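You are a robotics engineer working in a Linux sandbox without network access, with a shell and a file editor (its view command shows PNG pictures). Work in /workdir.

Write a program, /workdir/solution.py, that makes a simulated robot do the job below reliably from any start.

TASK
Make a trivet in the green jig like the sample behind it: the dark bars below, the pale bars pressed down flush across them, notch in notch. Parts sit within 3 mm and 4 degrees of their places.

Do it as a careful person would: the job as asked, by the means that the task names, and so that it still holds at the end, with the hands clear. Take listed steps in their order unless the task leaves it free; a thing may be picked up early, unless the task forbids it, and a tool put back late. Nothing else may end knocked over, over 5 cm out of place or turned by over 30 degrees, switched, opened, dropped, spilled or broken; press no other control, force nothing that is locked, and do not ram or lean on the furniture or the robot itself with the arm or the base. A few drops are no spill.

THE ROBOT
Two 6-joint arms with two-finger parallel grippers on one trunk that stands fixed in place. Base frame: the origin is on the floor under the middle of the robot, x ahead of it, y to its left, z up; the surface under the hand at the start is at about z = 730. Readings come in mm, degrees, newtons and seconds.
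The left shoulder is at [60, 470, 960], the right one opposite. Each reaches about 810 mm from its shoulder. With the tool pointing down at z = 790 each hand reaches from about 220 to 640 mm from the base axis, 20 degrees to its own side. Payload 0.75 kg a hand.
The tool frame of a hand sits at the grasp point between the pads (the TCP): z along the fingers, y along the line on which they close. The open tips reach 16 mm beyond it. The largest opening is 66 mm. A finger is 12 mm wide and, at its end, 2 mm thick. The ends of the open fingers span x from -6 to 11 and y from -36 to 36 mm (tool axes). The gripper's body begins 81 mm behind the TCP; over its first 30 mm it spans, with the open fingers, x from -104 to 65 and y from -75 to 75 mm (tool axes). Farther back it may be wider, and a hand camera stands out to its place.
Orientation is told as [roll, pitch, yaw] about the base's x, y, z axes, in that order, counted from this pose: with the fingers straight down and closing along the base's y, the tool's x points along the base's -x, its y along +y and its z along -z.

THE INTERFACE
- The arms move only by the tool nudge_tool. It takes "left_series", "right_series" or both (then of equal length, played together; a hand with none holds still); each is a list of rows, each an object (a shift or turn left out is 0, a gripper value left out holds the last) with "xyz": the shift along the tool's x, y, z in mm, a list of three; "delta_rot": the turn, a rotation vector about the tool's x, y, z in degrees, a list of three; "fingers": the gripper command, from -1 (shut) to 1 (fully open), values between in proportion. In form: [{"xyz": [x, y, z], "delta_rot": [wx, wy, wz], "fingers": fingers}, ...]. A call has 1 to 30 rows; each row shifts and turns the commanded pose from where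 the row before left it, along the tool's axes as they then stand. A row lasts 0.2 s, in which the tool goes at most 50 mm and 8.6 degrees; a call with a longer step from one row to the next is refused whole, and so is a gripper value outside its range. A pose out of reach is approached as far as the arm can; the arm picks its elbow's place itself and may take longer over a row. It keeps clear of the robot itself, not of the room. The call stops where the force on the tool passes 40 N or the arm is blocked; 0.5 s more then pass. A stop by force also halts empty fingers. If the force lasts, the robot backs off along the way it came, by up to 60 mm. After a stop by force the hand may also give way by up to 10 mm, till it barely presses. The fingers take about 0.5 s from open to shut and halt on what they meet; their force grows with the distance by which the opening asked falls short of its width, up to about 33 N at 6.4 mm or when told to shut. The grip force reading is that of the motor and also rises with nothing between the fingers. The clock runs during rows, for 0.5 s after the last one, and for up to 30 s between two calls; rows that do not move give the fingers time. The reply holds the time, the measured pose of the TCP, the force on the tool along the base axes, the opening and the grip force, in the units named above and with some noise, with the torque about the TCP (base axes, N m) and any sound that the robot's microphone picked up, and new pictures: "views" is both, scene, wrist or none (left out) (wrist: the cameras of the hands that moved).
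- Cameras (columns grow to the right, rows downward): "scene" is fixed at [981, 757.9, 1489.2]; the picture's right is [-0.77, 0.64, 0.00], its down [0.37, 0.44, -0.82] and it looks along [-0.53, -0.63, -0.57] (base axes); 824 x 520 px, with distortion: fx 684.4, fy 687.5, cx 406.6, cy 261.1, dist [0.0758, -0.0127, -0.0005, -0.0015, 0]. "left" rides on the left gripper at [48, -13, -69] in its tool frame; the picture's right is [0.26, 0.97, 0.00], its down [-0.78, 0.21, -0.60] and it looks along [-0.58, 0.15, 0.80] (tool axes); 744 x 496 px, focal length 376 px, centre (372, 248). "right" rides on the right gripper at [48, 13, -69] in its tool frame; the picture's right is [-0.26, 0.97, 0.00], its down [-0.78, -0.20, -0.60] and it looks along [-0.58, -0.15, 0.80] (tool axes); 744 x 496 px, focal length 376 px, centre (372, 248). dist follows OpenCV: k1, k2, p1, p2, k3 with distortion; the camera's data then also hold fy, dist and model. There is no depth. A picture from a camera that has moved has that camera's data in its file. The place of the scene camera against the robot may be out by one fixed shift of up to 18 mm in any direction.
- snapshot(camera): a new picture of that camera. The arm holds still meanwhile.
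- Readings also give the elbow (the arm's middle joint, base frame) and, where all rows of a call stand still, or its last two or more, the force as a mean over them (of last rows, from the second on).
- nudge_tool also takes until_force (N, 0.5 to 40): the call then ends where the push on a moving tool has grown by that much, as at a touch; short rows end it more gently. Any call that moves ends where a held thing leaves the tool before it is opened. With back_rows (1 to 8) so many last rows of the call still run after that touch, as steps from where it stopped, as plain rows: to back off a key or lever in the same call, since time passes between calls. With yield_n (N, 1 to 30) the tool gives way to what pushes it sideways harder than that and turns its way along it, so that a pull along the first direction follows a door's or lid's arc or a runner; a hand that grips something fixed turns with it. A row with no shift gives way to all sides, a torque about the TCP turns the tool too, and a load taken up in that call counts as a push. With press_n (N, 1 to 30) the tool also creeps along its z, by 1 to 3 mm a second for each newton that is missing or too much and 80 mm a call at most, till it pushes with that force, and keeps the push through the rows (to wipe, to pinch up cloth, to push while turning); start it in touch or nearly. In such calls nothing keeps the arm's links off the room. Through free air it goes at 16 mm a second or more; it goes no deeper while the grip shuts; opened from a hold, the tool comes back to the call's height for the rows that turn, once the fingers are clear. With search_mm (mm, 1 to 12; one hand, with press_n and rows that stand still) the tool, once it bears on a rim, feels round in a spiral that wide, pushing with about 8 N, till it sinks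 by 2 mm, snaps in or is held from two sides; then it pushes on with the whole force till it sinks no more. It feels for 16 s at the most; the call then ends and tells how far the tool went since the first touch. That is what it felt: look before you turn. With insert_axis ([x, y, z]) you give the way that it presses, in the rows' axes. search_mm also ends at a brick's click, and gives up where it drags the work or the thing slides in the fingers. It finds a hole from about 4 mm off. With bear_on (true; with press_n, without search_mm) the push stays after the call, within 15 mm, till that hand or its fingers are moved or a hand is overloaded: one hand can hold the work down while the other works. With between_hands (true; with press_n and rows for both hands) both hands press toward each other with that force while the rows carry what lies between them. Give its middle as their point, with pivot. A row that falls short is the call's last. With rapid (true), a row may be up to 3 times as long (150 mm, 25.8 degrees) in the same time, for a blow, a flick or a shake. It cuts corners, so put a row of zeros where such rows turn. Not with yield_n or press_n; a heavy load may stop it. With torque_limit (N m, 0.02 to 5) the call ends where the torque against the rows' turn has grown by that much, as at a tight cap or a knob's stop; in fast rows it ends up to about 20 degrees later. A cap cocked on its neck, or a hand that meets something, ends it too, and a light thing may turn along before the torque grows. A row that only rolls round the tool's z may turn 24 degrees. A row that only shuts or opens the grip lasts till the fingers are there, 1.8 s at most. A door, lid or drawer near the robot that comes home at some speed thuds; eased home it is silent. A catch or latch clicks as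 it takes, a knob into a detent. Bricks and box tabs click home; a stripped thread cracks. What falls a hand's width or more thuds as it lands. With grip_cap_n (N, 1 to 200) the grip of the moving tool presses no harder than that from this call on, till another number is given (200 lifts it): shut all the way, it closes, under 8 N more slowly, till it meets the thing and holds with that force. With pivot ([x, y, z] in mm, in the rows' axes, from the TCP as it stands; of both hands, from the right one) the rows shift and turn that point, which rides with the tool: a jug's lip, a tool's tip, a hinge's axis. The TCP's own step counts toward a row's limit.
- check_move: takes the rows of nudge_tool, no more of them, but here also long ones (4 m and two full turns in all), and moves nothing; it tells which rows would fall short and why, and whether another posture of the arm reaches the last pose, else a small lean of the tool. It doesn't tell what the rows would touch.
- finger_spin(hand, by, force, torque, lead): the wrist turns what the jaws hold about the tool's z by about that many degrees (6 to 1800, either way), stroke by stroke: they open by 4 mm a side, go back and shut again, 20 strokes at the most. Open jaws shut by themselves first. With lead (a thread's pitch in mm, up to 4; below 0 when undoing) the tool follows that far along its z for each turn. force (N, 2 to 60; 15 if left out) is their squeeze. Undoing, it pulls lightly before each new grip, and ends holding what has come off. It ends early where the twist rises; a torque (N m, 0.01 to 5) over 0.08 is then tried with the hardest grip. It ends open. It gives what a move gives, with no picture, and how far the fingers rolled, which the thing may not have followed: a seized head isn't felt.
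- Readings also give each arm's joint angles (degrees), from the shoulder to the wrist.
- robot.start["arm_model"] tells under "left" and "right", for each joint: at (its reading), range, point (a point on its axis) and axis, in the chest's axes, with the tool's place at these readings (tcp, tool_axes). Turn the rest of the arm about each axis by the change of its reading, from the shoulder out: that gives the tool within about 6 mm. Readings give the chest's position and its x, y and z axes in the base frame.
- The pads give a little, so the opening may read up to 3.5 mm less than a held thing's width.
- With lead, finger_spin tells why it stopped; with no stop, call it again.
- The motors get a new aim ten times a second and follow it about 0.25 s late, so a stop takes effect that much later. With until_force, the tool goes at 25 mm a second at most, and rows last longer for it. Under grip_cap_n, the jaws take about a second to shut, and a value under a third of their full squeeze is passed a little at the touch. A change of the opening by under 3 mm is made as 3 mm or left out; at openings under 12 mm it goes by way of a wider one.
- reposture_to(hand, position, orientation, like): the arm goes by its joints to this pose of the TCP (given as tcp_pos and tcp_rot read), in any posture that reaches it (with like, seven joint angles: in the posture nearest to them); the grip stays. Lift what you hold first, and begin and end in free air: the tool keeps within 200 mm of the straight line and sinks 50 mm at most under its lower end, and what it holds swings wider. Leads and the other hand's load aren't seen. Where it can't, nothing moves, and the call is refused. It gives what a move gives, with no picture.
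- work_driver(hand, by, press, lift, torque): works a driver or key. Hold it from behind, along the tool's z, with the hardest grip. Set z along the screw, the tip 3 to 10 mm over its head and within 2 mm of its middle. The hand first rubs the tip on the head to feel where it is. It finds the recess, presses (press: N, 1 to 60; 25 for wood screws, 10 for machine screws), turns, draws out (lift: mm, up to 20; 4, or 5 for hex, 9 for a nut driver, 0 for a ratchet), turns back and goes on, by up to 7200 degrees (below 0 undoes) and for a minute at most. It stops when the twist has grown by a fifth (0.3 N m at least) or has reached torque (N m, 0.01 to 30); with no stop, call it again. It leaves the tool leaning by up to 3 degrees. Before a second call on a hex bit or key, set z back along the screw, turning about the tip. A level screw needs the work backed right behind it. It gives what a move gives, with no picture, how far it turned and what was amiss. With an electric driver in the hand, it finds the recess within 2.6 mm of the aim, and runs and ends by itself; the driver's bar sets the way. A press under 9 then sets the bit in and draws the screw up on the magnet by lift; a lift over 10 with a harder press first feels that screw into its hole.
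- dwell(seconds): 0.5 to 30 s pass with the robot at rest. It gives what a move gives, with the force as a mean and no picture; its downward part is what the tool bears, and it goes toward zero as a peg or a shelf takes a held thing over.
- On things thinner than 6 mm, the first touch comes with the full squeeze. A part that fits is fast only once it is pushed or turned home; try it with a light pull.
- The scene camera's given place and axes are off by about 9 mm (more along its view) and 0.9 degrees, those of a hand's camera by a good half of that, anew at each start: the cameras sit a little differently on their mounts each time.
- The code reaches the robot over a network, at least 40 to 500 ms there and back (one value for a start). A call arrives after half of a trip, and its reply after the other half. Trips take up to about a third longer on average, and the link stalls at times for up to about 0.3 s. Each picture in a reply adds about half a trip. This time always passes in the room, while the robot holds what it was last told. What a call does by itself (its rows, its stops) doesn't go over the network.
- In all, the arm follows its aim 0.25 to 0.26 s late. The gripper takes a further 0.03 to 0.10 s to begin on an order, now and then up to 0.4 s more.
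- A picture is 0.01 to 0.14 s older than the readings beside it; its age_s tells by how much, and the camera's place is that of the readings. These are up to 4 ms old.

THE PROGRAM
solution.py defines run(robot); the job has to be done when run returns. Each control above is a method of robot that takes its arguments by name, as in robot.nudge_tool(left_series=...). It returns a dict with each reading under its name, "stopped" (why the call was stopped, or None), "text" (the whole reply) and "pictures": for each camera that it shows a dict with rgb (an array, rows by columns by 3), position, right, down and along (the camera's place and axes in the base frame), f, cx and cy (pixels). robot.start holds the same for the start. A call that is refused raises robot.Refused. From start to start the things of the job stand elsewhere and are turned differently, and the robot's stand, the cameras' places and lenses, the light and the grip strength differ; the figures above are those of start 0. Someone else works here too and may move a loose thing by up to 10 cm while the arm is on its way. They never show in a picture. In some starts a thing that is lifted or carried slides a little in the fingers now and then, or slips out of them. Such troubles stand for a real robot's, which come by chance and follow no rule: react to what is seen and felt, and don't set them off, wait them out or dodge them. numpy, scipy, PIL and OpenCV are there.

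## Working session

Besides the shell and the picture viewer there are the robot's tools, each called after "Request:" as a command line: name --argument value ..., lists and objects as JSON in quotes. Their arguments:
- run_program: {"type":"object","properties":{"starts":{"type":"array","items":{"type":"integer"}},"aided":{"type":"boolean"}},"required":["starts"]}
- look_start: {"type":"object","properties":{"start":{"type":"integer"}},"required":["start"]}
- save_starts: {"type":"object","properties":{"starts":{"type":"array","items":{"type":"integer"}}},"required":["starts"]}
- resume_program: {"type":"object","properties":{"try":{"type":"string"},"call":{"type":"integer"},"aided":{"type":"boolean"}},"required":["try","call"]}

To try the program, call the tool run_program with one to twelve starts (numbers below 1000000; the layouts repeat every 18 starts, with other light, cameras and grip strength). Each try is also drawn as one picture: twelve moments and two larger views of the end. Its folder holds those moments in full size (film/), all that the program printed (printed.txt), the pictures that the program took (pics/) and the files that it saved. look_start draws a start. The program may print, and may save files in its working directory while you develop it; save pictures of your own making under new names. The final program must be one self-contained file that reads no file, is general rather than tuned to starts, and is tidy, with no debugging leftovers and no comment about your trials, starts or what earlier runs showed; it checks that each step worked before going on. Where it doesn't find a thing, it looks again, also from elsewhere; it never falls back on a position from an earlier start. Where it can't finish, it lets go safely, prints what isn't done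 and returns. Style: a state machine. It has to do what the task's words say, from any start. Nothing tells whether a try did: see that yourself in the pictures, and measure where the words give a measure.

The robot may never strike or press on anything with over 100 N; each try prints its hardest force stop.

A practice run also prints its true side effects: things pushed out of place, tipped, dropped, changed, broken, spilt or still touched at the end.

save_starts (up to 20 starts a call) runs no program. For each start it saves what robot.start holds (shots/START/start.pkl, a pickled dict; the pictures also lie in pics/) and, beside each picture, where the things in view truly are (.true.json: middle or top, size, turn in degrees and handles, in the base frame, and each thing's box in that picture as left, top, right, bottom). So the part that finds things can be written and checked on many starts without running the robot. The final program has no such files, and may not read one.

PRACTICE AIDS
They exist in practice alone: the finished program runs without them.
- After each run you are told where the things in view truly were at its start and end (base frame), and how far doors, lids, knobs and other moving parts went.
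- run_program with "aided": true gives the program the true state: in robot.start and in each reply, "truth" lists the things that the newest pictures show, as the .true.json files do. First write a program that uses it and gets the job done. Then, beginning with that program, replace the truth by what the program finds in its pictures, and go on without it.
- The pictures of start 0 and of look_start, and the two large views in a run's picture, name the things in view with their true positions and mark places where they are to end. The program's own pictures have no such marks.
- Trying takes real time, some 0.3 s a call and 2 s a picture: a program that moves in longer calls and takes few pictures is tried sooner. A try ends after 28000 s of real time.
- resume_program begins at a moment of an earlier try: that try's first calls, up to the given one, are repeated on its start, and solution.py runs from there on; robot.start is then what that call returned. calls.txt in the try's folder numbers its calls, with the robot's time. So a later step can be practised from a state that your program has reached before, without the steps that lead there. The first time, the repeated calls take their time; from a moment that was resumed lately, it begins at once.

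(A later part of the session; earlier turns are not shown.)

```bash
cd /workdir; cat src/i_job.py
```

```text
# ---------------------------------------------------------------- the job

State = enum.Enum("State", "SURVEY SEARCH CHOOSE APPROACH GRASP CARRY HAND_OVER LAY_DOWN INSERT PUSH_IN RELEASE "
                           "INSPECT PRESS VERIFY RECOVER FINISH DONE")


class Job:
    """The state machine: each state is the method of that name, which returns the next state."""

    # Views of the table: place from the jig's middle (ahead, outward), the hand's heading and its distance.
    SIGHTS = ((0, 0, -40, 380), (60, 230, 0, 340), (0, 60, 180, 280), (-150, 200, 180, 330),
              (-170, 220, -90, 330), (-170, 90, -90, 330), (50, 220, -90, 350), (50, 300, 180, 350),
              (-60, 330, -45, 360), (140, 180, -30, 330), (-170, -40, -135, 350))
    # Doubts about a bar's pose: none, nudged on the table, steady or slid in the fingers, in its lane, fallen.
    UNMOVED = np.zeros(6)
    NUDGED = spread([3, 3, 0], [0, 0, 2])
    STEADY = spread([0.1, 0, 0.1], [0.1, 0.1, 0])
    SLID = spread([4, 0.1, 3], [0.5, 5, 0.3])
    SEATED = spread([0.5, 0.5, 3], [1, 1, 0.5])
    FALLEN = spread([7, 7, 7], [7, 7, 4])
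    # Aims for a bar that is going in, in the order of trying: mm away from the shoulder, as the arm gives that way.
    AIMS = (-0.6, -2.0, 0.8, -3.3)
    # How many choices of a bar and setbacks there may be in all before the job is given up.
    PATIENCE = 70

    def __init__(self, robot):
        self.world = World(robot)
        self.plan = self.arm = self.bar = self.gripped_face = None
        self.effort = self.attempts = self.reviews = 0
        self.faults, self.suspects = [], []

    def run(self):
        state = State.SURVEY
        while state is not State.DONE:
            try:
                state = getattr(self, state.name.lower())()
            except Stopped as reason:
                print("Setback in %s: %s" % (state.name, reason))
                self.effort += 1
                state = State.RECOVER if self.effort < self.PATIENCE + 10 else State.DONE
        for bar in self.world.bars:
            if bar.lane is None or bar in self.faults:
                print("Not done: the %s is not in its place." % bar.name)

    # Moving and looking.

    def other(self, arm):
        return next(other for other in self.world.arms.values() if other is not arm)

    def take_up(self, arm):
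        """Makes this the working arm and parks any other out of its way."""
        for other in self.world.arms.values():
            tool = pose(hand_axes(-0.3 * other.outward, 0), (290, 440 * other.outward, 960))
            if other is not arm and np.linalg.norm(other.tool[:3, 3] - tool[:3, 3]) > 40:
                self.lift(other)
                other.move(tool, opening=FULL_OPENING)
        self.arm = arm

    @staticmethod
    def lift(arm, height=LIFT, **options):
        """Raises the hand straight up until it and its load are this far above the finished trivet."""
        rise = TABLE_Z + PLATE_HEIGHT + BAR_HEIGHT + height - carry(arm.tool, arm.extremes())[:, 2].min()
        if rise > 8 or options:
            tool = raised(arm.tool, max(rise, 0))
            joints = arm.joints_for(tool)
            if joints is None:
                joints = arm.reaching(arm.joints, FINGERTIP, carry(tool, FINGERTIP), [0, 1, 2])
            arm.drive(joints, pace=20, learn=False, **options)

    def look_at(self, arms, place, heading, distance, gaze=STEEP):
        """A picture of a place by one of these hands, facing about along `heading`; None if out of reach."""
        _, joints, arm = min(((*vantage(arm, place, heading, distance, gaze), arm) for arm in arms),
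                             key=lambda option: option[0] + 0.25 * (option[2] is not self.arm))
        if joints is None:
            return None
        self.take_up(arm)
        self.lift(arm)
        arm.drive(joints, opening=FULL_OPENING, look=True)
        return arm.view

    def sight(self, arm, ahead, outward, heading, distance):
        place = carry(self.world.jig.pose, [ahead, outward * arm.outward, 0])
        return self.look_at([arm], place, heading * arm.outward * DEG, distance)

    def miss(self, goal, point):
        return carry(self.arm.tool, point) - carry(goal, point)

    def descend(self, goal, point, heights, tolerance, **options):
        """Steps down to these heights over the goal and lines up at the last of them."""
        for height in heights:
            self.arm.creep(point, carry(raised(goal, height), point), **options)
        self.line_up(goal, point, heights[-1], tolerance)

    def line_up(self, goal, point, height, tolerance, tries=4):
        for _ in range(tries):
            miss = self.miss(goal, point)
            if np.linalg.norm(miss[:2]) < tolerance and miss[2] < height + 2:
                return
            self.arm.creep(point, carry(raised(goal, min(height, miss[2])), point))

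    # Finding things.

    def missing(self):
        return [bar for bar in self.world.bars if not bar.known]

    def jig_views(self):
        self.take_up(None)
        yield self.world.overview()
        for arm, ahead, outward in itertools.product(self.world.arms.values(), (480, 380), (0, 150)):
            yield self.look_at([arm], np.array([ahead, outward * arm.outward, TABLE_Z]), -0.7 * arm.outward, 420)

    def survey(self):
        """Finds the jig, the sample and the bars, and learns each arm's errors on the way."""
        world = self.world
        for view in filter(None, self.jig_views()):
            if find_jig(world, view):
                find_sample(world, view)
                break
        else:
            print("The jig was not found.")
            return State.FINISH
        for side in SIDES[::-1]:
            arm = world.arms[side]
            for number, view in enumerate(filter(None, (self.sight(arm, *sight) for sight in self.SIGHTS[:4]))):
                if number == 0:
                    world.absorb([view], [arm], None, 50)
                    world.absorb([view], [world.jig], [GREEN], 100)
                world.absorb([view], None, None, 40)
                find_sample(world, view)
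                find_bars(world, view)
                world.absorb([view])
        return State.CHOOSE

    def search_views(self):
        """Pictures of where the missing bars last were, then of the whole table, then of each part of it."""
        for bar, heading in itertools.product(self.missing(), np.array([0, 180, 90, -90]) * DEG):
            if bar.last_place is not None and not bar.known:
                yield self.look_at(self.world.arms.values(), bar.last_place, heading, 360)
        self.take_up(None)
        yield self.world.overview()
        for side in SIDES[::1 if self.missing()[0].material == DARK else -1]:
            for sight in self.SIGHTS[4:] + self.SIGHTS[:4]:
                yield self.sight(self.world.arms[side], *sight)

    def search(self):
        """Looks for the missing bars, which may have been moved or may have fallen."""
        world, tried = self.world, []
        for view in filter(None, self.search_views()):
            world.absorb([view])
            find_bars(world, view)
            world.pin(view)
            for bar, frame in stray_strips(world, view):
                if sum(other is bar and np.linalg.norm(place - frame[:2, 3]) < 25 for other, place in tried) < 2:
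                    tried.append((bar, frame[:2, 3]))
                    bar.known = self.examine(bar, frame, view)
                    if bar.known and self.settle(bar):
                        self.bar = bar
                        return State.PRESS
            if not self.missing():
                break
        for bar in self.missing():
            bar.searches += 1
        return State.CHOOSE

    def examine(self, bar, frame, first):
        """Looks at a strip of wood from more sides, to learn whether it is the bar and which way up it lies."""
        world, views = self.world, [first]
        for heading in yaw_of(frame) + np.array([90, -90, 130, -50]) * DEG:
            world.put(bar, frame, np.zeros(6))
            view = self.look_at(world.arms.values(), frame[:3, 3], heading, 280, OBLIQUE)
            if view is None:
                break
            world.absorb([view], [self.arm, world.jig] + [other for other in world.bars if other is not bar])
            world.pin(view)
            views.append(view)
            if len(views) > 2:
                agreement = fit_stray(world, views, bar, frame)
                if agreement > 0.9 - 0.05 * len(views) or agreement < 0.45:
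                    return agreement > 0.45
        return False

    def settle(self, bar):
        """Takes a bar that was found near the table to lie flat on it; tells whether it has fallen into a lane."""
        world, face = self.world, face_frame(bar.pose)
        level = TABLE_Z + section(bar.pose)[1] / 2
        if np.abs(carry(face, bar.ends)[:, 2] - level).max() < 4 and face[2, 2] > np.cos(15 * DEG):
            flat = flat_pose(*face[:2, 3], level, yaw_of(face))
            world.put(bar, flat @ inverse(quarter_turn(bar.pose)), self.NUDGED)
            world.absorb([self.arm.view])
        if is_upright(bar.pose) and (bar.material == DARK or self.next_material() == PALE):
            lowest = carry(inverse(world.jig.pose) @ bar.pose, bar.ends)[:, 2].min() - BAR_HEIGHT / 2
            for lane in free_lanes(world, bar):
                beside, above = misfit(world, bar, lane)
                wedged = bar.material == PALE and beside < 6 and lowest < 5
                if wedged or beside < 2.5 and above < self.rim(bar) - 2 and not bar.jammed:
                    bar.lane = lane
        return bar.lane is not None

    # Taking a bar.

    def next_material(self):
        return next((bar.material for bar in self.world.bars if bar.lane is None), None)

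    def choose(self):
        """Picks the next bar to move; the dark ones all go in before the first pale one."""
        self.effort += 1
        if self.suspects:
            self.bar = self.suspects.pop()
            return State.PRESS
        if self.next_material() is None:
            return State.VERIFY
        if self.effort > self.PATIENCE:
            return State.FINISH
        searches = min((bar.searches for bar in self.missing()), default=np.inf)
        self.plan = next_transfer(self.world, self.next_material()) if searches else None
        if self.plan is None:
            return State.SEARCH if searches < 3 else State.FINISH
        self.bar, self.attempts = self.plan.bar, 0
        return State.APPROACH

    def pick_goal(self):
        return face_frame(self.bar.pose) @ self.plan.pick @ self.plan.grip

    def still_there(self, widths):
        world, view, bar = self.world, self.arm.view, self.bar
        agreement = world.follow(view, bar, widths)
        return agreement > 0.8 and bar.last_place is not None or agreement > 0 and ends_fit(world, view, bar)

    def approach(self):
        """Comes over the bar and makes sure that it still lies there."""
        arm, bar = self.plan.arm, self.bar
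        self.take_up(arm)
        self.lift(arm)
        arm.move(raised(self.pick_goal(), 85), opening=50, look=True)
        if self.still_there((self.NUDGED, 3 * self.NUDGED)):
            arm.hover(self.pick_goal(), FINGERTIP, 32, look=True)
            if self.still_there((self.UNMOVED, self.NUDGED)):
                return State.GRASP
        bar.failed_grips.append((arm.side, self.plan.grip))
        bar.lose()
        return State.CHOOSE

    def close_on(self, arm, face, skew):
        """Shuts the fingers on the bar, up to `skew` degrees off this face, and takes it to sit square in them."""
        bar = self.bar
        arm.grip(0)
        if not -3.5 < arm.opening + 1 - section(face)[0] < 3 + skew / 4:
            raise Stopped("the fingers did not close on the bar")
        held = inverse(arm.tool) @ bar.pose @ face
        square = pose(turn([0, np.pi + pitch_in_hand(held), 0]), held[:3, 3] * [1, 0, 1])
        doubt = spread([0.7, 0.4, 1 + skew / 10], [1.5 + skew / 4, 1 + skew / 10, 0.7])
        self.gripped_face = face
        self.world.put(bar, square @ inverse(face), doubt, arm)

    def grasp(self):
        arm, bar, goal = self.arm, self.bar, self.pick_goal()
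        self.descend(goal, FINGERTIP, [17], 2.5, opening=section(bar.pose)[0] + GRASP_ROOM)
        self.descend(goal, FINGERTIP, [6, 0], 1.4)
        if self.miss(goal, FINGERTIP)[2] > 3.5:
            raise Stopped("the fingers did not get down beside the bar")
        face = quarter_turn(bar.pose) @ flat_pose(0, 0, 0, np.pi * (self.plan.pick[0, 0] < 0))
        self.close_on(arm, face, abs(self.plan.pick[2, 1]) / DEG)
        arm.move(raised(arm.tool, LIFT), pace=20, look=True)
        return State.CARRY

    # With a bar in the hand.

    def watch_load(self):
        """Finds how the bar now sits in the fingers; false if the picture does not show it."""
        world, view, bar = self.world, self.arm.view, self.bar
        if self.arm.opening < 9:
            raise Stopped("the bar has slipped out")
        held = bar.value
        agreement = world.follow(view, bar, (self.STEADY, self.SLID, 3 * self.SLID))
        if agreement < 0.7:
            guesses = [pose(place=(0, 0, sunk)) @ swung(held, angle)
                       for angle in np.arange(-90, 91, 10) * DEG for sunk in (0, 7)]
            guesses += [held @ pose(place=(shift, 0, 0)) for shift in np.arange(-40, 41, 10)]
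            agreement = world.refit([view], bar, [(guess, self.SLID) for guess in guesses],
                                    max(agreement + 0.15, 0.7), 0.9) or agreement
        return agreement > 0

    def place_goal(self):
        target = seat(self.world, self.bar.material, self.plan.lane)
        return target @ self.plan.place @ inverse(self.bar.value @ self.gripped_face)

    def fit_to_insert(self):
        """Whether the bar, as it is seen to sit in the fingers, can go into its lane."""
        if not self.watch_load() or self.plan.lane is None:
            return False
        things, goal = boxes(self.world), self.place_goal()
        grip_depth = BAR_HEIGHT / 2 - carry(inverse(self.bar.value), FINGERTIP)[2]
        return (self.arm.chain.slack(self.arm.joints_for(goal)) > -DEG and 2 < grip_depth < BAR_HEIGHT + 1
                and finger_room(raised(goal, 3), BAR_WIDTH + 4, things) > 0
                and distances(carry(goal, HAND_CORNERS[:-1]), things).min() > 3)

    def carry(self):
        """Takes the bar over its lane, unless it has to be turned over or gripped anew first."""
        fit = self.fit_to_insert()
        if self.attempts > 3 or self.effort > self.PATIENCE:
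            return State.LAY_DOWN
        if not is_upright(self.gripped_face):
            return State.HAND_OVER
        if not fit:
            return State.LAY_DOWN
        self.arm.move(raised(self.place_goal(), LIFT), look=True)
        return State.INSERT

    def hand_over(self):
        """Turns the bar by a quarter: the other hand takes it at right angles to this one."""
        world, bar, giver, taker = self.world, self.bar, self.arm, self.other(self.arm)
        chosen = meeting(world, bar, self.gripped_face, taker)
        if chosen is None:
            return State.LAY_DOWN
        self.lift(giver, 80)
        giver.move(chosen.tool, look=True)
        before = bar.value
        if not self.watch_load() or np.abs(carry(bar.value, bar.ends) - carry(before, bar.ends)).max() > 12:
            raise Stopped("the bar has moved in the fingers")
        try:
            for distance in (80, 32):
                taker.move(backed(bar.pose @ chosen.face @ chosen.grip, distance), opening=40, look=True)
                if not world.follow(taker.view, bar, (self.STEADY, self.SLID)):
                    raise Stopped("the other hand does not see the bar")
            for distance in (14, 4, 0):
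                taker.creep(FINGERTIP, carry(backed(bar.pose @ chosen.face @ chosen.grip, distance), FINGERTIP))
            self.close_on(taker, chosen.face, 6)
        finally:
            holder, idle = bar.arm, self.other(bar.arm)
            self.arm = holder
            idle.grip(40)
            idle.move(backed(idle.tool, 70), pace=15)
            self.take_up(holder)
        taker.send([], look=True)
        return State.CARRY

    def lay_down(self):
        """Lays the bar on bare table, for the other arm or for a new grip."""
        arm, bar = self.arm, self.bar
        rest, goal = resting_place(self.world, bar, self.gripped_face, self.plan.spot)
        self.plan = self.plan._replace(lane=None, spot=rest)
        self.lift(arm, 35)
        hanging = max(TABLE_Z - carry(goal, arm.extremes())[:, 2].min(), 0)
        arm.move(raised(goal, LIFT + hanging), look=True)
        self.watch_load()
        arm.hover(goal, FINGERTIP, 16, pace=12)
        for height in (6, 0):
            arm.creep(FINGERTIP, carry(raised(goal, height), FINGERTIP), learn=height > 0)
        arm.push(arm.reading_for(goal), FINGERTIP, 3)
        return State.RELEASE

    @staticmethod
    def rim(bar):
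        """The height over its place at which a bar first meets the holders or the dark bars."""
        return HOLDER_HEIGHT if bar.material == DARK else BAR_HEIGHT

    def heights_left(self):
        """How far above its place the held bar still is at each of its outer notches."""
        goal, bar = self.place_goal(), self.bar
        return np.array([self.miss(goal, carry(bar.value, [along, 0, 0]))[2]
                         for along in notch_places(bar.length)[[0, -1]]])

    def engaged(self):
        """Whether the held bar is so far in that lifting it might pull the trivet apart."""
        beside = np.linalg.norm(self.miss(self.place_goal(), self.bar.value[:3, 3])[:2])
        return beside < 5 and self.heights_left().min() < 6.5 and self.heights_left().mean() < 8

    def aimed(self, shift):
        goal = self.place_goal()
        outward = np.r_[(goal[:3, 3] - self.arm.chain.shoulder)[:2], 0, 0, 0, 0]
        return nudged(goal, shift * outward / np.linalg.norm(outward))

    def insert(self):
        """Lines the bar up by eye just above its lane and lowers it past the rim."""
        arm, bar, rim = self.arm, self.bar, self.rim(self.bar)
        for height in (28, 15, None):
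            if not self.fit_to_insert():
                raise Stopped("the bar has moved in the fingers")
            if height:
                arm.hover(raised(self.place_goal(), rim / 2), bar.value[:3, 3], rim / 2 + height, look=True)
        goal, middle = self.aimed(self.AIMS[0]), bar.value[:3, 3]
        self.descend(goal, middle, [rim + 9, rim + 3.5], 1.0)
        arm.creep(middle, carry(raised(goal, rim - 5), middle), learn=False)
        if self.heights_left().mean() > rim - 2.5:
            arm.push(arm.reading_for(raised(goal, rim - 3)), middle, 4)
        if self.heights_left().mean() > rim - 2:
            raise Stopped("the bar rests on the rim")
        return State.PUSH_IN

    def push_in(self):
        """Pushes the bar in. Where it hangs in the mouths of the notches, it is eased off and aimed a little aside."""
        arm, middle, mouth = self.arm, self.bar.value[:3, 3], BAR_HEIGHT / 2
        for number, goal in enumerate(map(self.aimed, self.AIMS)):
            if number:
                arm.creep(middle, carry(raised(goal, mouth + 4), middle), learn=False)
            if self.heights_left().mean() > mouth:
                self.line_up(goal, middle, mouth + 4, 1.0, tries=2)
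                arm.creep(middle, carry(raised(goal, mouth - 3), middle), learn=False)
            if 2 < self.heights_left().mean() < mouth + 3:
                arm.push(arm.reading_for(goal), middle, 5)
            if np.abs(self.heights_left() - mouth).max() > 2.5:
                break
        if 2 < self.heights_left().mean() < mouth + 3:
            arm.push(arm.reading_for(goal), middle, 10)
        if not self.engaged():
            raise Stopped("the bar did not go down")
        return State.RELEASE

    def release(self):
        world, arm, bar = self.world, self.arm, self.bar
        if arm.opening < 9:
            raise Stopped("the bar has slipped out")
        arm.push(arm.joints, FINGERTIP, 0)
        width = arm.opening
        arm.grip(width + GRASP_ROOM)
        if arm.opening < width + 7:
            arm.grip(width + GRASP_ROOM + 4)
        bar.lane, bar.jammed = self.plan.lane, False
        if bar.lane is None:
            world.put(bar, self.plan.spot, self.NUDGED)
        else:
            world.put(bar, seat(world, bar.material, bar.lane), self.SEATED)
        self.lift(arm, 15)
        self.lift(arm, 65, opening=FULL_OPENING, look=True)
        return State.INSPECT

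    # With the bar let go.

    def inspect(self):
        """Sees whether the bar lies as it should now that the fingers are off it."""
        world, view, bar = self.world, self.arm.view, self.bar
        if bar.lane is None:
            if self.attempts or world.follow(view, bar, (self.UNMOVED, 2 * self.NUDGED)) < 0.6:
                bar.lose()
            return State.VERIFY if self.attempts > 1 else State.CHOOSE
        if world.follow(view, bar, (self.UNMOVED, spread(3, 2))) and misfit(world, bar, bar.lane)[0] < 2.8:
            return State.PRESS
        bar.lose()
        return State.CHOOSE

    def press(self):
        """Presses the bar home with the shut fingertips and feels whether it lies flush at both ends.

        If not, it is pressed harder and all along, from its lower end on."""
        world, bar = self.world, self.bar
        home = seat(world, bar.material, bar.lane)
        tooth = min(1.5 * PITCH, bar.length / 2 - 8)
        offsets = notch_places(bar.length) if bar.material == PALE else (-tooth, tooth)
        places = sorted(carry(home, block(offsets, [0], [BAR_HEIGHT / 2])),
                        key=lambda place: np.linalg.norm(place - self.arm.chain.shoulder))
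        heights = [self.press_on(place, 17) for place in (places[0], places[-1])]
        if max(heights) > 1.5:
            places = places if heights[0] < heights[1] else places[::-1]
            heights = [self.press_on(place, 24) for place in places + places[:1]][-2:]
        self.lift(self.arm)
        bar.jammed = min(heights) < -4 or max(heights) > 3.5
        if bar.jammed:
            bar.lose()
        else:
            world.put(bar, home, self.SEATED)
        return State.CHOOSE

    def press_on(self, place, force):
        """Presses on a place, if a hand reaches it, and tells how far above it the fingertips stayed."""
        way = pressing_pose(self.world, place, self.arm)
        if way is None:
            return 0.0
        arm, goal, point = way
        turning = np.linalg.norm(twist_between(arm.tool, goal)[3:])
        if arm is not self.arm or arm.opening > 5 or turning > 0.3:
            self.take_up(arm)
            self.lift(arm)
            arm.move(raised(goal, 45), opening=0, look=True)
            self.world.absorb([arm.view])
        arm.hover(goal, point, 20)
        self.descend(goal, point, [11], 2)
        height = 2.0
        with contextlib.suppress(Stopped):
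            arm.push(arm.reading_for(goal), point, force)
            height = self.miss(goal, point)[2]
        arm.move(raised(goal, 22), learn=False)
        return height

    def verify(self):
        """Looks over the bars in the jig from both sides; those that do not lie right are to be pressed again."""
        world = self.world
        seen = {bar: 0.0 for bar in world.bars if bar.lane is not None}
        for bar in seen:
            world.put(bar, seat(world, bar.material, bar.lane), self.SEATED)
        for arm in (self.arm, self.other(self.arm)):
            for view in filter(None, (self.sight(arm, 0, 0, heading, 260) for heading in (-135, -45))):
                world.absorb([view])
                seen = {bar: max(share, world.agreement([view], bar)) for bar, share in seen.items()}
        self.faults = [bar for bar in seen if seen[bar] < 0.3 or max(misfit(world, bar, bar.lane)) > 2.5]
        self.suspects = [bar for bar in self.faults if not is_covered(world, bar)]
        if self.next_material() is not None:
            return State.CHOOSE
        self.reviews += 1
        return State.CHOOSE if self.suspects and self.reviews < 4 else State.FINISH

    def recover(self):
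        """Gets the hand clear after a setback and goes on from what it now holds."""
        arm, bar = self.arm, self.bar
        if arm is None:
            return State.SURVEY if bar is None else State.CHOOSE
        if bar and bar.arm and arm.opening > 9:
            if self.plan.lane is not None and self.engaged():
                return State.RELEASE
            self.attempts += 1
            self.lift(arm, 45, look=True)
            return State.CARRY
        if self.plan and bar.known and bar.lane is None:
            if bar.arm is None:
                bar.failed_grips.append((arm.side, self.plan.grip))
            bar.lose()
        self.plan = None
        if arm.opening > 5:
            arm.grip(min(max(arm.opening + 8, BAR_WIDTH + GRASP_ROOM), FULL_OPENING))
        self.lift(arm)
        if bar is None:
            return State.SURVEY
        return State.CHOOSE if bar.lane is None else State.PRESS

    def finish(self):
        self.take_up(None)
        return State.DONE


def run(robot):
    Job(robot).run()
```

```bash
cd /workdir; cat src/a_head.py src/b_shapes.py src/c_pictures.py src/d_belief.py
```

```text
"""Builds the cross-lap trivet in the green jig.

Lengths are in mm and angles in radians. Poses are 4 x 4 matrices in the base frame.
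"""
import contextlib
import enum
import itertools
from collections import namedtuple

import cv2
import numpy as np
from scipy.spatial import ConvexHull
from scipy.spatial.transform import Rotation

DEG = np.pi / 180
SIDES = ("left", "right")
TABLE, GREEN, WHITE, DARK, PALE, BLACK = range(6)
HIDDEN = -1

TABLE_Z = 730.0
PLATE_HALF = np.array([127.7, 111.8])
PLATE_HEIGHT = 12.0
HOLDER_HEIGHT = 8.2
PITCH = 38.0
BAR_WIDTH, BAR_HEIGHT = 14.0, 18.0
NOTCH_WIDTH, NOTCH_CHAMFER = 15.0, 1.5
LANE_LENGTHS = (124.0, 190.0, 218.0, 190.0, 124.0)
FINGERTIP = np.array([3.7, 0.0, 16.0])
FULL_OPENING = 66.0
HAND_CORNERS = np.array([(x, y, -81) for x in (-30, 15, 58) for y in (-76, -38, 0, 38, 76)]
                        + [(x, y, -48) for x in (-24, 31) for y in (-42, 42)]
                        + [(-104, y, -97) for y in (-24, 24)] + [(48, 0, -64), FINGERTIP], float)
CHEST_FRONT, CHEST_TOP = 174.0, 850.0


# ---------------------------------------------------------------- poses

def turn(vector):
    return cv2.Rodrigues(np.asarray(vector, float))[0]


def turn_vector(rotation):
    return Rotation.from_matrix(rotation).as_rotvec()


def pose(rotation=np.eye(3), place=(0, 0, 0)):
    result = np.eye(4)
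    result[:3, :3], result[:3, 3] = rotation, place
    return result


def flat_pose(x, y, z, yaw=0.0):
    return pose(turn([0, 0, yaw]), (x, y, z))


def rolled(angle):
    return pose(turn([angle, 0, 0]))


def inverse(frame):
    return pose(frame[:3, :3].T, -frame[:3, :3].T @ frame[:3, 3])


def carry(frame, points):
    return np.asarray(points) @ frame[:3, :3].T + frame[:3, 3]


def nudged(frame, twist):
    """The frame shifted by twist[:3] and turned about its own origin by twist[3:]."""
    return pose(turn(twist[3:]) @ frame[:3, :3], frame[:3, 3] + twist[:3])


def raised(frame, height):
    return pose(frame[:3, :3], frame[:3, 3] + [0, 0, height])


def backed(tool, distance):
    return tool @ pose(place=(0, 0, -distance))


def yaw_of(frame):
    return np.arctan2(frame[1, 0], frame[0, 0])


def twist_between(start, end):
    return np.r_[end[:3, 3] - start[:3, 3], turn_vector(end[:3, :3] @ start[:3, :3].T)]


def lever(arm):
    """Matrix that moves the reference point of a twist by `arm`."""
    x, y, z = arm
    result = np.eye(6)
    result[:3, 3:] = [[0, z, -y], [-z, 0, x], [y, -x, 0]]
    return result


def spread(shift, angle):
    """Six standard deviations from those of the shift (mm) and of the turn (degrees)."""
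    return np.r_[np.ones(3) * shift, np.ones(3) * angle * DEG]


# ---------------------------------------------------------------- shapes

class Solid:
    """A union of convex pieces of one material, with points sampled along their edges."""

    def __init__(self, material, pieces):
        self.material = material
        self.pieces = []
        samples = []
        for corners in map(np.array, pieces):
            planes = np.unique(ConvexHull(corners).equations.round(5) + 0.0, axis=0)
            self.pieces.append((corners, planes))
            touching = np.abs(corners @ planes[:, :3].T + planes[:, 3]) < 0.01
            for i, j in itertools.combinations(range(len(corners)), 2):
                faces = planes[touching[i] & touching[j], :3]
                if len(faces) < 2 or material == HIDDEN:
                    continue
                edge = corners[j] - corners[i]
                length = np.linalg.norm(edge)
                count = max(1, int(length))
                rank = np.arange(count)
                points = corners[i] + np.outer((rank + 0.5) / count, edge)
                shared = np.tile(np.r_[edge / length, faces[0], faces[-1]], (count, 1))
                samples.append(np.c_[points, shared, rank - count // 2])
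        samples = np.vstack(samples) if samples else np.zeros((0, 13))
        self.points, self.tangents, self.face_a, self.face_b, rank = np.hsplit(samples, [3, 6, 9, 12])
        self.rank = rank[:, 0]


def block(xs, ys, zs):
    return list(itertools.product(xs, ys, zs))


def plate_solid():
    rim = ((0, -PLATE_HEIGHT), (0, -0.8), (0.8, 0))
    return Solid(GREEN, [[(sx * (PLATE_HALF[0] - inset), sy * (PLATE_HALF[1] - inset), z)
                          for sx in (-1, 1) for sy in (-1, 1) for inset, z in rim]])


def holders_solid():
    def wall(thickness):
        return (0, 0), (thickness, 0), (thickness, HOLDER_HEIGHT), (2, HOLDER_HEIGHT), (0, HOLDER_HEIGHT - 3)

    pieces = []
    for (lane, length), sx in itertools.product(enumerate(LANE_LENGTHS), (-1, 1)):
        y, end = (lane - 2) * PITCH, length / 2 + 0.4
        pieces.append([(sx * (end + u), y + v, z) for u, z in wall(5.2) for v in (-11.5, 11.5)])
        pieces += [[(sx * x, y + sy * (7.3 + u), z) for u, z in wall(4.2) for x in (end - 8, end)]
                   for sy in (-1, 1)]
    return Solid(WHITE, pieces)


def notch_places(length):
    count = 3 if length < 150 else 5
    return (np.arange(count) - count // 2) * PITCH


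def bar_solid(material, length):
    """A bar along x, about its middle, as it lies in the trivet: dark with notches up, pale with notches down."""
    faces, top, cut = (-BAR_WIDTH / 2, BAR_WIDTH / 2), BAR_HEIGHT / 2, NOTCH_CHAMFER
    notches = notch_places(length)
    pieces = [block((-length / 2, length / 2), faces, (-top, 0))]
    for a, b in zip(np.r_[-length / 2, notches + NOTCH_WIDTH / 2], np.r_[notches - NOTCH_WIDTH / 2, length / 2]):
        profile = [(a, 0), (b, 0)]
        profile += [(a, top)] if a == -length / 2 else [(a, top - cut), (a + cut, top)]
        profile += [(b, top)] if b == length / 2 else [(b, top - cut), (b - cut, top)]
        pieces.append([(x, y, z) for x, z in profile for y in faces])
    return Solid(material, [np.array(piece) * [1, 1, 1 if material == DARK else -1] for piece in pieces])


def quarter_turn(frame):
    """The roll about a bar's length that brings its uppermost face to +z."""
    return rolled(np.round(np.arctan2(-frame[2, 1], frame[2, 2]) / (np.pi / 2)) * np.pi / 2)


def face_frame(frame):
    return frame @ quarter_turn(frame)


def is_upright(frame):
    return quarter_turn(frame)[2, 2] > 0.5


def section(frame):
    """The width and the height of a bar that lies like this."""
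    return (BAR_WIDTH, BAR_HEIGHT) if abs(quarter_turn(frame)[2, 2]) > 0.5 else (BAR_HEIGHT, BAR_WIDTH)


FINGER = np.array(block((-1.2, 8.7), (0, 1.8), [16]) + block((-21.8, 20.3), (5.7, 27.4), [-42]))
KNUCKLE = np.array([(x, y, z) for x, z in ((16, -33), (29, -42), (33, -60), (-26, -60), (-19, -36))
                    for y in (3, 32)])
FINGER_SOLIDS = {sign: (Solid(BLACK, [FINGER * [1, sign, 1]]), Solid(HIDDEN, [KNUCKLE * [1, sign, 1]]))
                 for sign in (-1, 1)}
SAMPLE_SOLID = Solid(HIDDEN, [[(130 * np.cos(a), 130 * np.sin(a), z)
                               for a in np.arange(12) * np.pi / 6 for z in (0, BAR_HEIGHT)]])
PALM_SOLID = Solid(HIDDEN, [block((-55, 65), (-80, 80), (-150, -78)), block((-110, -40), (-35, 35), (-160, -78)),
                            block((-45, 45), (-45, 45), (-240, -78))])
LINK_SOLID = Solid(HIDDEN, [block((-45, 45), (-45, 45), (-45, 350))])


# ---------------------------------------------------------------- pictures

class View:
    """One picture. Image points are kept as x / z and y / z in the camera's frame."""

    def __init__(self, camera, picture):
        self.camera = camera
        self.rgb = picture["rgb"].astype(np.float32)
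        self.size = np.array(self.rgb.shape[1::-1])
        self.focal = picture["f"]
        self.scale = np.array([picture["f"], picture.get("fy", picture["f"])])
        self.centre = np.array([picture["cx"], picture["cy"]]) - 0.5
        self.distortion = picture.get("dist")
        self.pinned = None

    def pixels(self, spots):
        if self.distortion is not None:
            k1, k2, p1, p2, k3 = self.distortion
            x, y = spots[..., 0], spots[..., 1]
            r2 = np.minimum(x * x + y * y, 2.0)
            gain = 1 + r2 * (k1 + r2 * (k2 + r2 * k3))
            spots = np.stack([x * gain + 2 * p1 * x * y + p2 * (r2 + 2 * x * x),
                              y * gain + p1 * (r2 + 2 * y * y) + 2 * p2 * x * y], -1)
        return spots * self.scale + self.centre

    def shows(self, spots, margin=5):
        pixels = self.pixels(spots)
        return ((pixels > margin) & (pixels < self.size - 1 - margin)).all(-1)

    def colours(self, spots):
        pixels = self.pixels(spots).astype(np.float32)
        return cv2.remap(self.rgb, pixels[..., 0], pixels[..., 1], cv2.INTER_LINEAR,
                         borderMode=cv2.BORDER_REPLICATE)


def told_pose(picture):
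    axes = np.array([picture["right"], picture["down"], picture["along"]]).T
    return pose(Rotation.from_matrix(axes).as_matrix(), picture["position"])


def table_tints(view, eye):
    """The logarithm of the grey table's colour over its green part, in a list that is empty if little of it shows."""
    points = carry(inverse(eye), block(np.arange(320, 760, 6), np.arange(-240, 360, 6), [TABLE_Z]))
    spots = points[:, :2] / np.maximum(points[:, 2:], 1.0)
    colours = view.colours(spots[None])[0, view.shows(spots)]
    colours = colours[(colours.min(1) > 80) & (colours.max(1) < 245)]
    tints, usual = np.log(colours / colours[:, 1:2]), np.zeros(3)
    for radius in (0.2, 0.1, 0.06, 0.04):
        near = tints[np.linalg.norm(tints - usual, axis=1) < radius]
        if len(near) < 200:
            return []
        usual = np.median(near, 0)
    return [usual]


def above(value, level, softness):
    return 0.5 + 0.5 * np.tanh((value - level) / (2 * softness))


def likeness(colours):
    """How much each colour looks like each of the materials, from 0 to 1."""
    r, g, b = np.moveaxis(colours + 8, -1, 0)
    red, yellow, light = np.log(r / g), np.log(g / b), g - 8
    green = np.maximum(above(g - r, 13, 2), above(-red, 0.24, 0.025))
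    brown = above(red, 0.15, 0.035) * above(red - yellow, -0.1, 0.04) * above(-light, -120, 15)
    pale = above((r + g) / 2 - b, 23, 2.5) * above(yellow - red, 0.04, 0.03) * (1 - green)
    grey = (1 - green) * (1 - brown) * (1 - pale)
    dark = np.maximum(brown, 0.7 * above(-light, -25, 5) * (1 - green))
    black = above(-light, -70, 8) * (1 - brown) * above(red, -0.25, 0.04)
    return np.stack([grey * above(light, 45, 8), green, grey * above(light, 90, 15), dark, pale, black], -1)


def cast_rays(spots, things):
    """Material, depth and index of the nearest of `things` (solid, pose in the camera) at each spot."""
    rays = np.c_[spots, np.ones(len(spots))]
    depth, index = np.full(len(spots), 1e9), np.full(len(spots), -1)
    for number, (solid, frame) in enumerate(things):
        for corners, planes in solid.pieces:
            corners = carry(frame, corners)
            if corners[:, 2].max() < 1:
                continue
            near = np.arange(len(spots))
            if corners[:, 2].min() > 1:
                outline = corners[:, :2] / corners[:, 2:]
                (x0, y0), (x1, y1) = outline.min(0), outline.max(0)
                near = near[(rays[:, 0] > x0) & (rays[:, 0] < x1) & (rays[:, 1] > y0) & (rays[:, 1] < y1)]
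                if not len(near):
                    continue
            normals = planes[:, :3] @ frame[:3, :3].T
            slope = normals @ rays[near].T + 1e-12
            crossing = (normals @ frame[:3, 3] - planes[:, 3])[:, None] / slope
            enter = np.where(slope < 0, crossing, -1e9).max(0)
            leave = np.where(slope > 0, crossing, 1e9).min(0)
            hit = (enter < leave) & (enter > 0) & (enter < depth[near])
            depth[near[hit]], index[near[hit]] = enter[hit], number
    materials = np.array([solid.material for solid, _ in things] + [TABLE])
    return materials[index], depth, index


class Outline:
    """The points where the chosen things should show an edge against another material.

    A dark face at a grazing angle mirrors what lies behind it, so its edge may show anywhere across it."""

    ALIKE = ((TABLE, WHITE), (DARK, BLACK), (WHITE, PALE))

    def __init__(self, view, things, chosen, spacing=5.0):
        found = np.vstack([self.rim(view, things[number], number, spacing) for number in chosen])
        points, normals, owner = found[:, :3], found[:, 3:5], found[:, 5].astype(int)
        inner = np.array([solid.material for solid, _ in things])[owner]
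        steps = np.array([-2.5, -0.2, 0.2, 2.5])[:, None, None] / view.focal
        probes = points[:, :2] / points[:, 2:] + steps * normals
        material, depth, index = (a.reshape(4, -1) for a in cast_rays(probes.reshape(-1, 2), things))
        outer = material[2]
        keep = ((index[1] == owner) & (material[0] == inner) & (outer != inner) & (material[3] == outer)
                & (outer != HIDDEN) & (depth[2] > 0.99 * points[:, 2] - 0.5))
        for a, b in self.ALIKE:
            keep &= ~((inner == a) & (outer == b) | (inner == b) & (outer == a))
        self.view = view
        self.points, self.normals, self.owner = points[keep], normals[keep], owner[keep]
        self.inner, self.outer = inner[keep], outer[keep]
        mirror, magnification = found[keep, 6], view.focal / self.points[:, 2]
        self.sharp = mirror == 0
        self.tolerance = np.hypot(1.1, (0.35 + mirror) * magnification)

    @staticmethod
    def rim(view, thing, number, spacing):
        solid, frame = thing
        eye = inverse(frame)[:3, 3] - solid.points
        facing_a, facing_b = (eye * solid.face_a).sum(1), (eye * solid.face_b).sum(1)
        points = carry(frame, solid.points)
        on_rim = (facing_a * facing_b < 0) & (points[:, 2] > 15)
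        squareness = (np.maximum(facing_a, facing_b) / np.linalg.norm(eye, axis=1))[on_rim]
        mirror = BAR_HEIGHT * squareness * ((solid.material == DARK) & (squareness > 0.025) & (squareness < 0.2))
        points = points[on_rim]
        spots = points[:, :2] / points[:, 2:]

        def in_picture(directions):
            directions = directions[on_rim] @ frame[:3, :3].T
            return (directions[:, :2] - spots * directions[:, 2:]) / points[:, 2:]

        along = in_picture(solid.tangents)
        stretch = np.linalg.norm(along, axis=1) + 1e-9
        normals = along[:, ::-1] * [-1, 1] / stretch[:, None]
        normals *= np.sign((normals * in_picture(solid.face_a + solid.face_b)).sum(1))[:, None]
        stride = np.clip(np.round(spacing / (stretch * view.focal)), 1, 30)
        keep = view.shows(spots) & (solid.rank[on_rim] % stride == 0)
        return np.c_[points, normals, np.full(len(points), number), mirror][keep]

    def sensitivity(self, camera):
        """Pixels that each point moves along its normal per twist about the camera, in base axes."""
        depth = self.points[:, 2:]
        slope = np.c_[self.normals, -(self.normals * self.points[:, :2]).sum(1, keepdims=True) / depth]
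        slope = slope / depth * self.view.focal @ camera[:3, :3].T
        return np.c_[slope, np.cross(self.points @ camera[:3, :3].T, slope)]

    def seek(self, reach):
        """Offset in pixels and quality of the best matching edge within `reach` of each point."""
        count = len(self.points)
        if not count:
            return np.zeros(0), np.zeros(0)
        reach = (np.ones(count) * reach)[:, None]
        widest = int(np.ceil(reach.max()))
        steps = np.arange(-widest - 4.0, widest + 5.0)
        normals = self.normals[:, None] / self.view.focal
        line = (self.points[:, :2] / self.points[:, 2:])[:, None] + steps[:, None] * normals
        sideways = normals[..., ::-1] * [1, -1]
        colours = sum(self.view.colours(line + k * sideways) for k in (-1, 0, 1)) / 3
        rows, like = np.arange(count), likeness(colours)
        inside, outside = like[rows, :, self.inner], like[rows, :, self.outer]
        finger, wood = self.inner == BLACK, np.isin(self.inner, (DARK, PALE))
        glare, shadow = 0.4 * like[..., TABLE], 0.7 * (1 - inside) * above(-colours[..., 1], -55, 8)
        inside[wood], outside[wood] = np.maximum(inside, glare)[wood], np.maximum(outside, shadow)[wood]
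        outside[finger] = above(colours[finger, :, 1], 70, 8)
        fitting = (inside[:, 1:-7] + inside[:, 2:-6]) * (outside[:, 6:-2] + outside[:, 7:-1]) / 4
        contrast = np.linalg.norm(colours[:, 4:-2] - colours[:, 2:-4], axis=2)
        before, here, after = contrast[:, :-2], contrast[:, 1:-1], contrast[:, 2:]
        steps = steps[4:-4]
        quality = fitting * (here >= before) * (here >= after) * here / (here + 25) * (np.abs(steps) <= reach)
        best = (quality * np.exp(-0.5 * (steps / (reach + 1)) ** 2)).argmax(1)
        before, here, after, quality = (a[rows, best] for a in (before, here, after, quality))
        fraction = np.clip(0.5 * (before - after) / np.minimum(before - 2 * here + after, -1e-6), -0.5, 0.5)
        return steps[best] + fraction, np.where(quality > 0.15, quality, 0.0)


# ---------------------------------------------------------------- what is believed

class Belief:
    """One Gaussian over the errors of all uncertain quantities."""

    def __init__(self):
        self.quantities = []
        self.covariance = np.zeros((0, 0))

    def add(self, quantity, deviations):
        first = len(self.covariance)
        quantity.slot = slice(first, first + len(deviations))
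        self.quantities.append(quantity)
        self.covariance = np.pad(self.covariance, (0, len(deviations)))
        self.loosen(quantity, deviations)
        return quantity

    def loosen(self, quantity, deviations, keep=1.0):
        """Keeps that share of the quantity's present error and adds doubt: per part, or as rows of directions."""
        rows = np.diag(deviations) if np.ndim(deviations) == 1 else deviations
        self.covariance[quantity.slot] *= keep
        self.covariance[:, quantity.slot] *= keep
        self.covariance[quantity.slot, quantity.slot] += rows.T @ rows

    def correct(self, change):
        for quantity in self.quantities:
            quantity.correct(change[quantity.slot])

    def saved(self):
        return self.covariance.copy(), [quantity.value.copy() for quantity in self.quantities]

    def restore(self, saved):
        self.covariance = saved[0].copy()
        for quantity, value in zip(self.quantities, saved[1]):
            quantity.value = value.copy()


class Numbers:
    def __init__(self, count):
        self.value = np.zeros(count)

    def correct(self, change):
        self.value = self.value + change


class Body:
    """An uncertain pose, in the base frame or in the tool frame of the arm that carries it."""

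    def __init__(self, value, solids=(), arm=None):
        self.value, self.solids, self.arm = value, solids, arm
        self.known = False

    def correct(self, change):
        self.value = nudged(self.value, change)

    @property
    def pose(self):
        return self.arm.tool @ self.value if self.arm else self.value

    def motion(self, point, size):
        """Its twist about `point` per error of the believed quantities."""
        result = self.arm.motion(point, size) if self.arm else np.zeros((6, size))
        axes = self.arm.tool[:3, :3] if self.arm else np.eye(3)
        result[:, self.slot] += lever(point - self.pose[:3, 3]) @ np.kron(np.eye(2), axes)
        return result


class Bar(Body):
    def __init__(self, material, length):
        super().__init__(np.eye(4), (bar_solid(material, length),))
        self.material, self.length = material, length
        self.ends = np.array([[-length / 2, 0, 0], [length / 2, 0, 0]])
        self.lane, self.jammed = None, False
        self.failed_grips = []
        self.last_place = None
        self.searches = 0
        self.name = "%s %d mm bar" % ("dark" if material == DARK else "pale", length)

    def lose(self):
        """Marks the bar as one to be looked for, first where it last was."""
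        self.last_place = np.r_[self.pose[:2, 3], TABLE_Z]
        self.arm, self.lane, self.known, self.searches = None, None, False, 0
```

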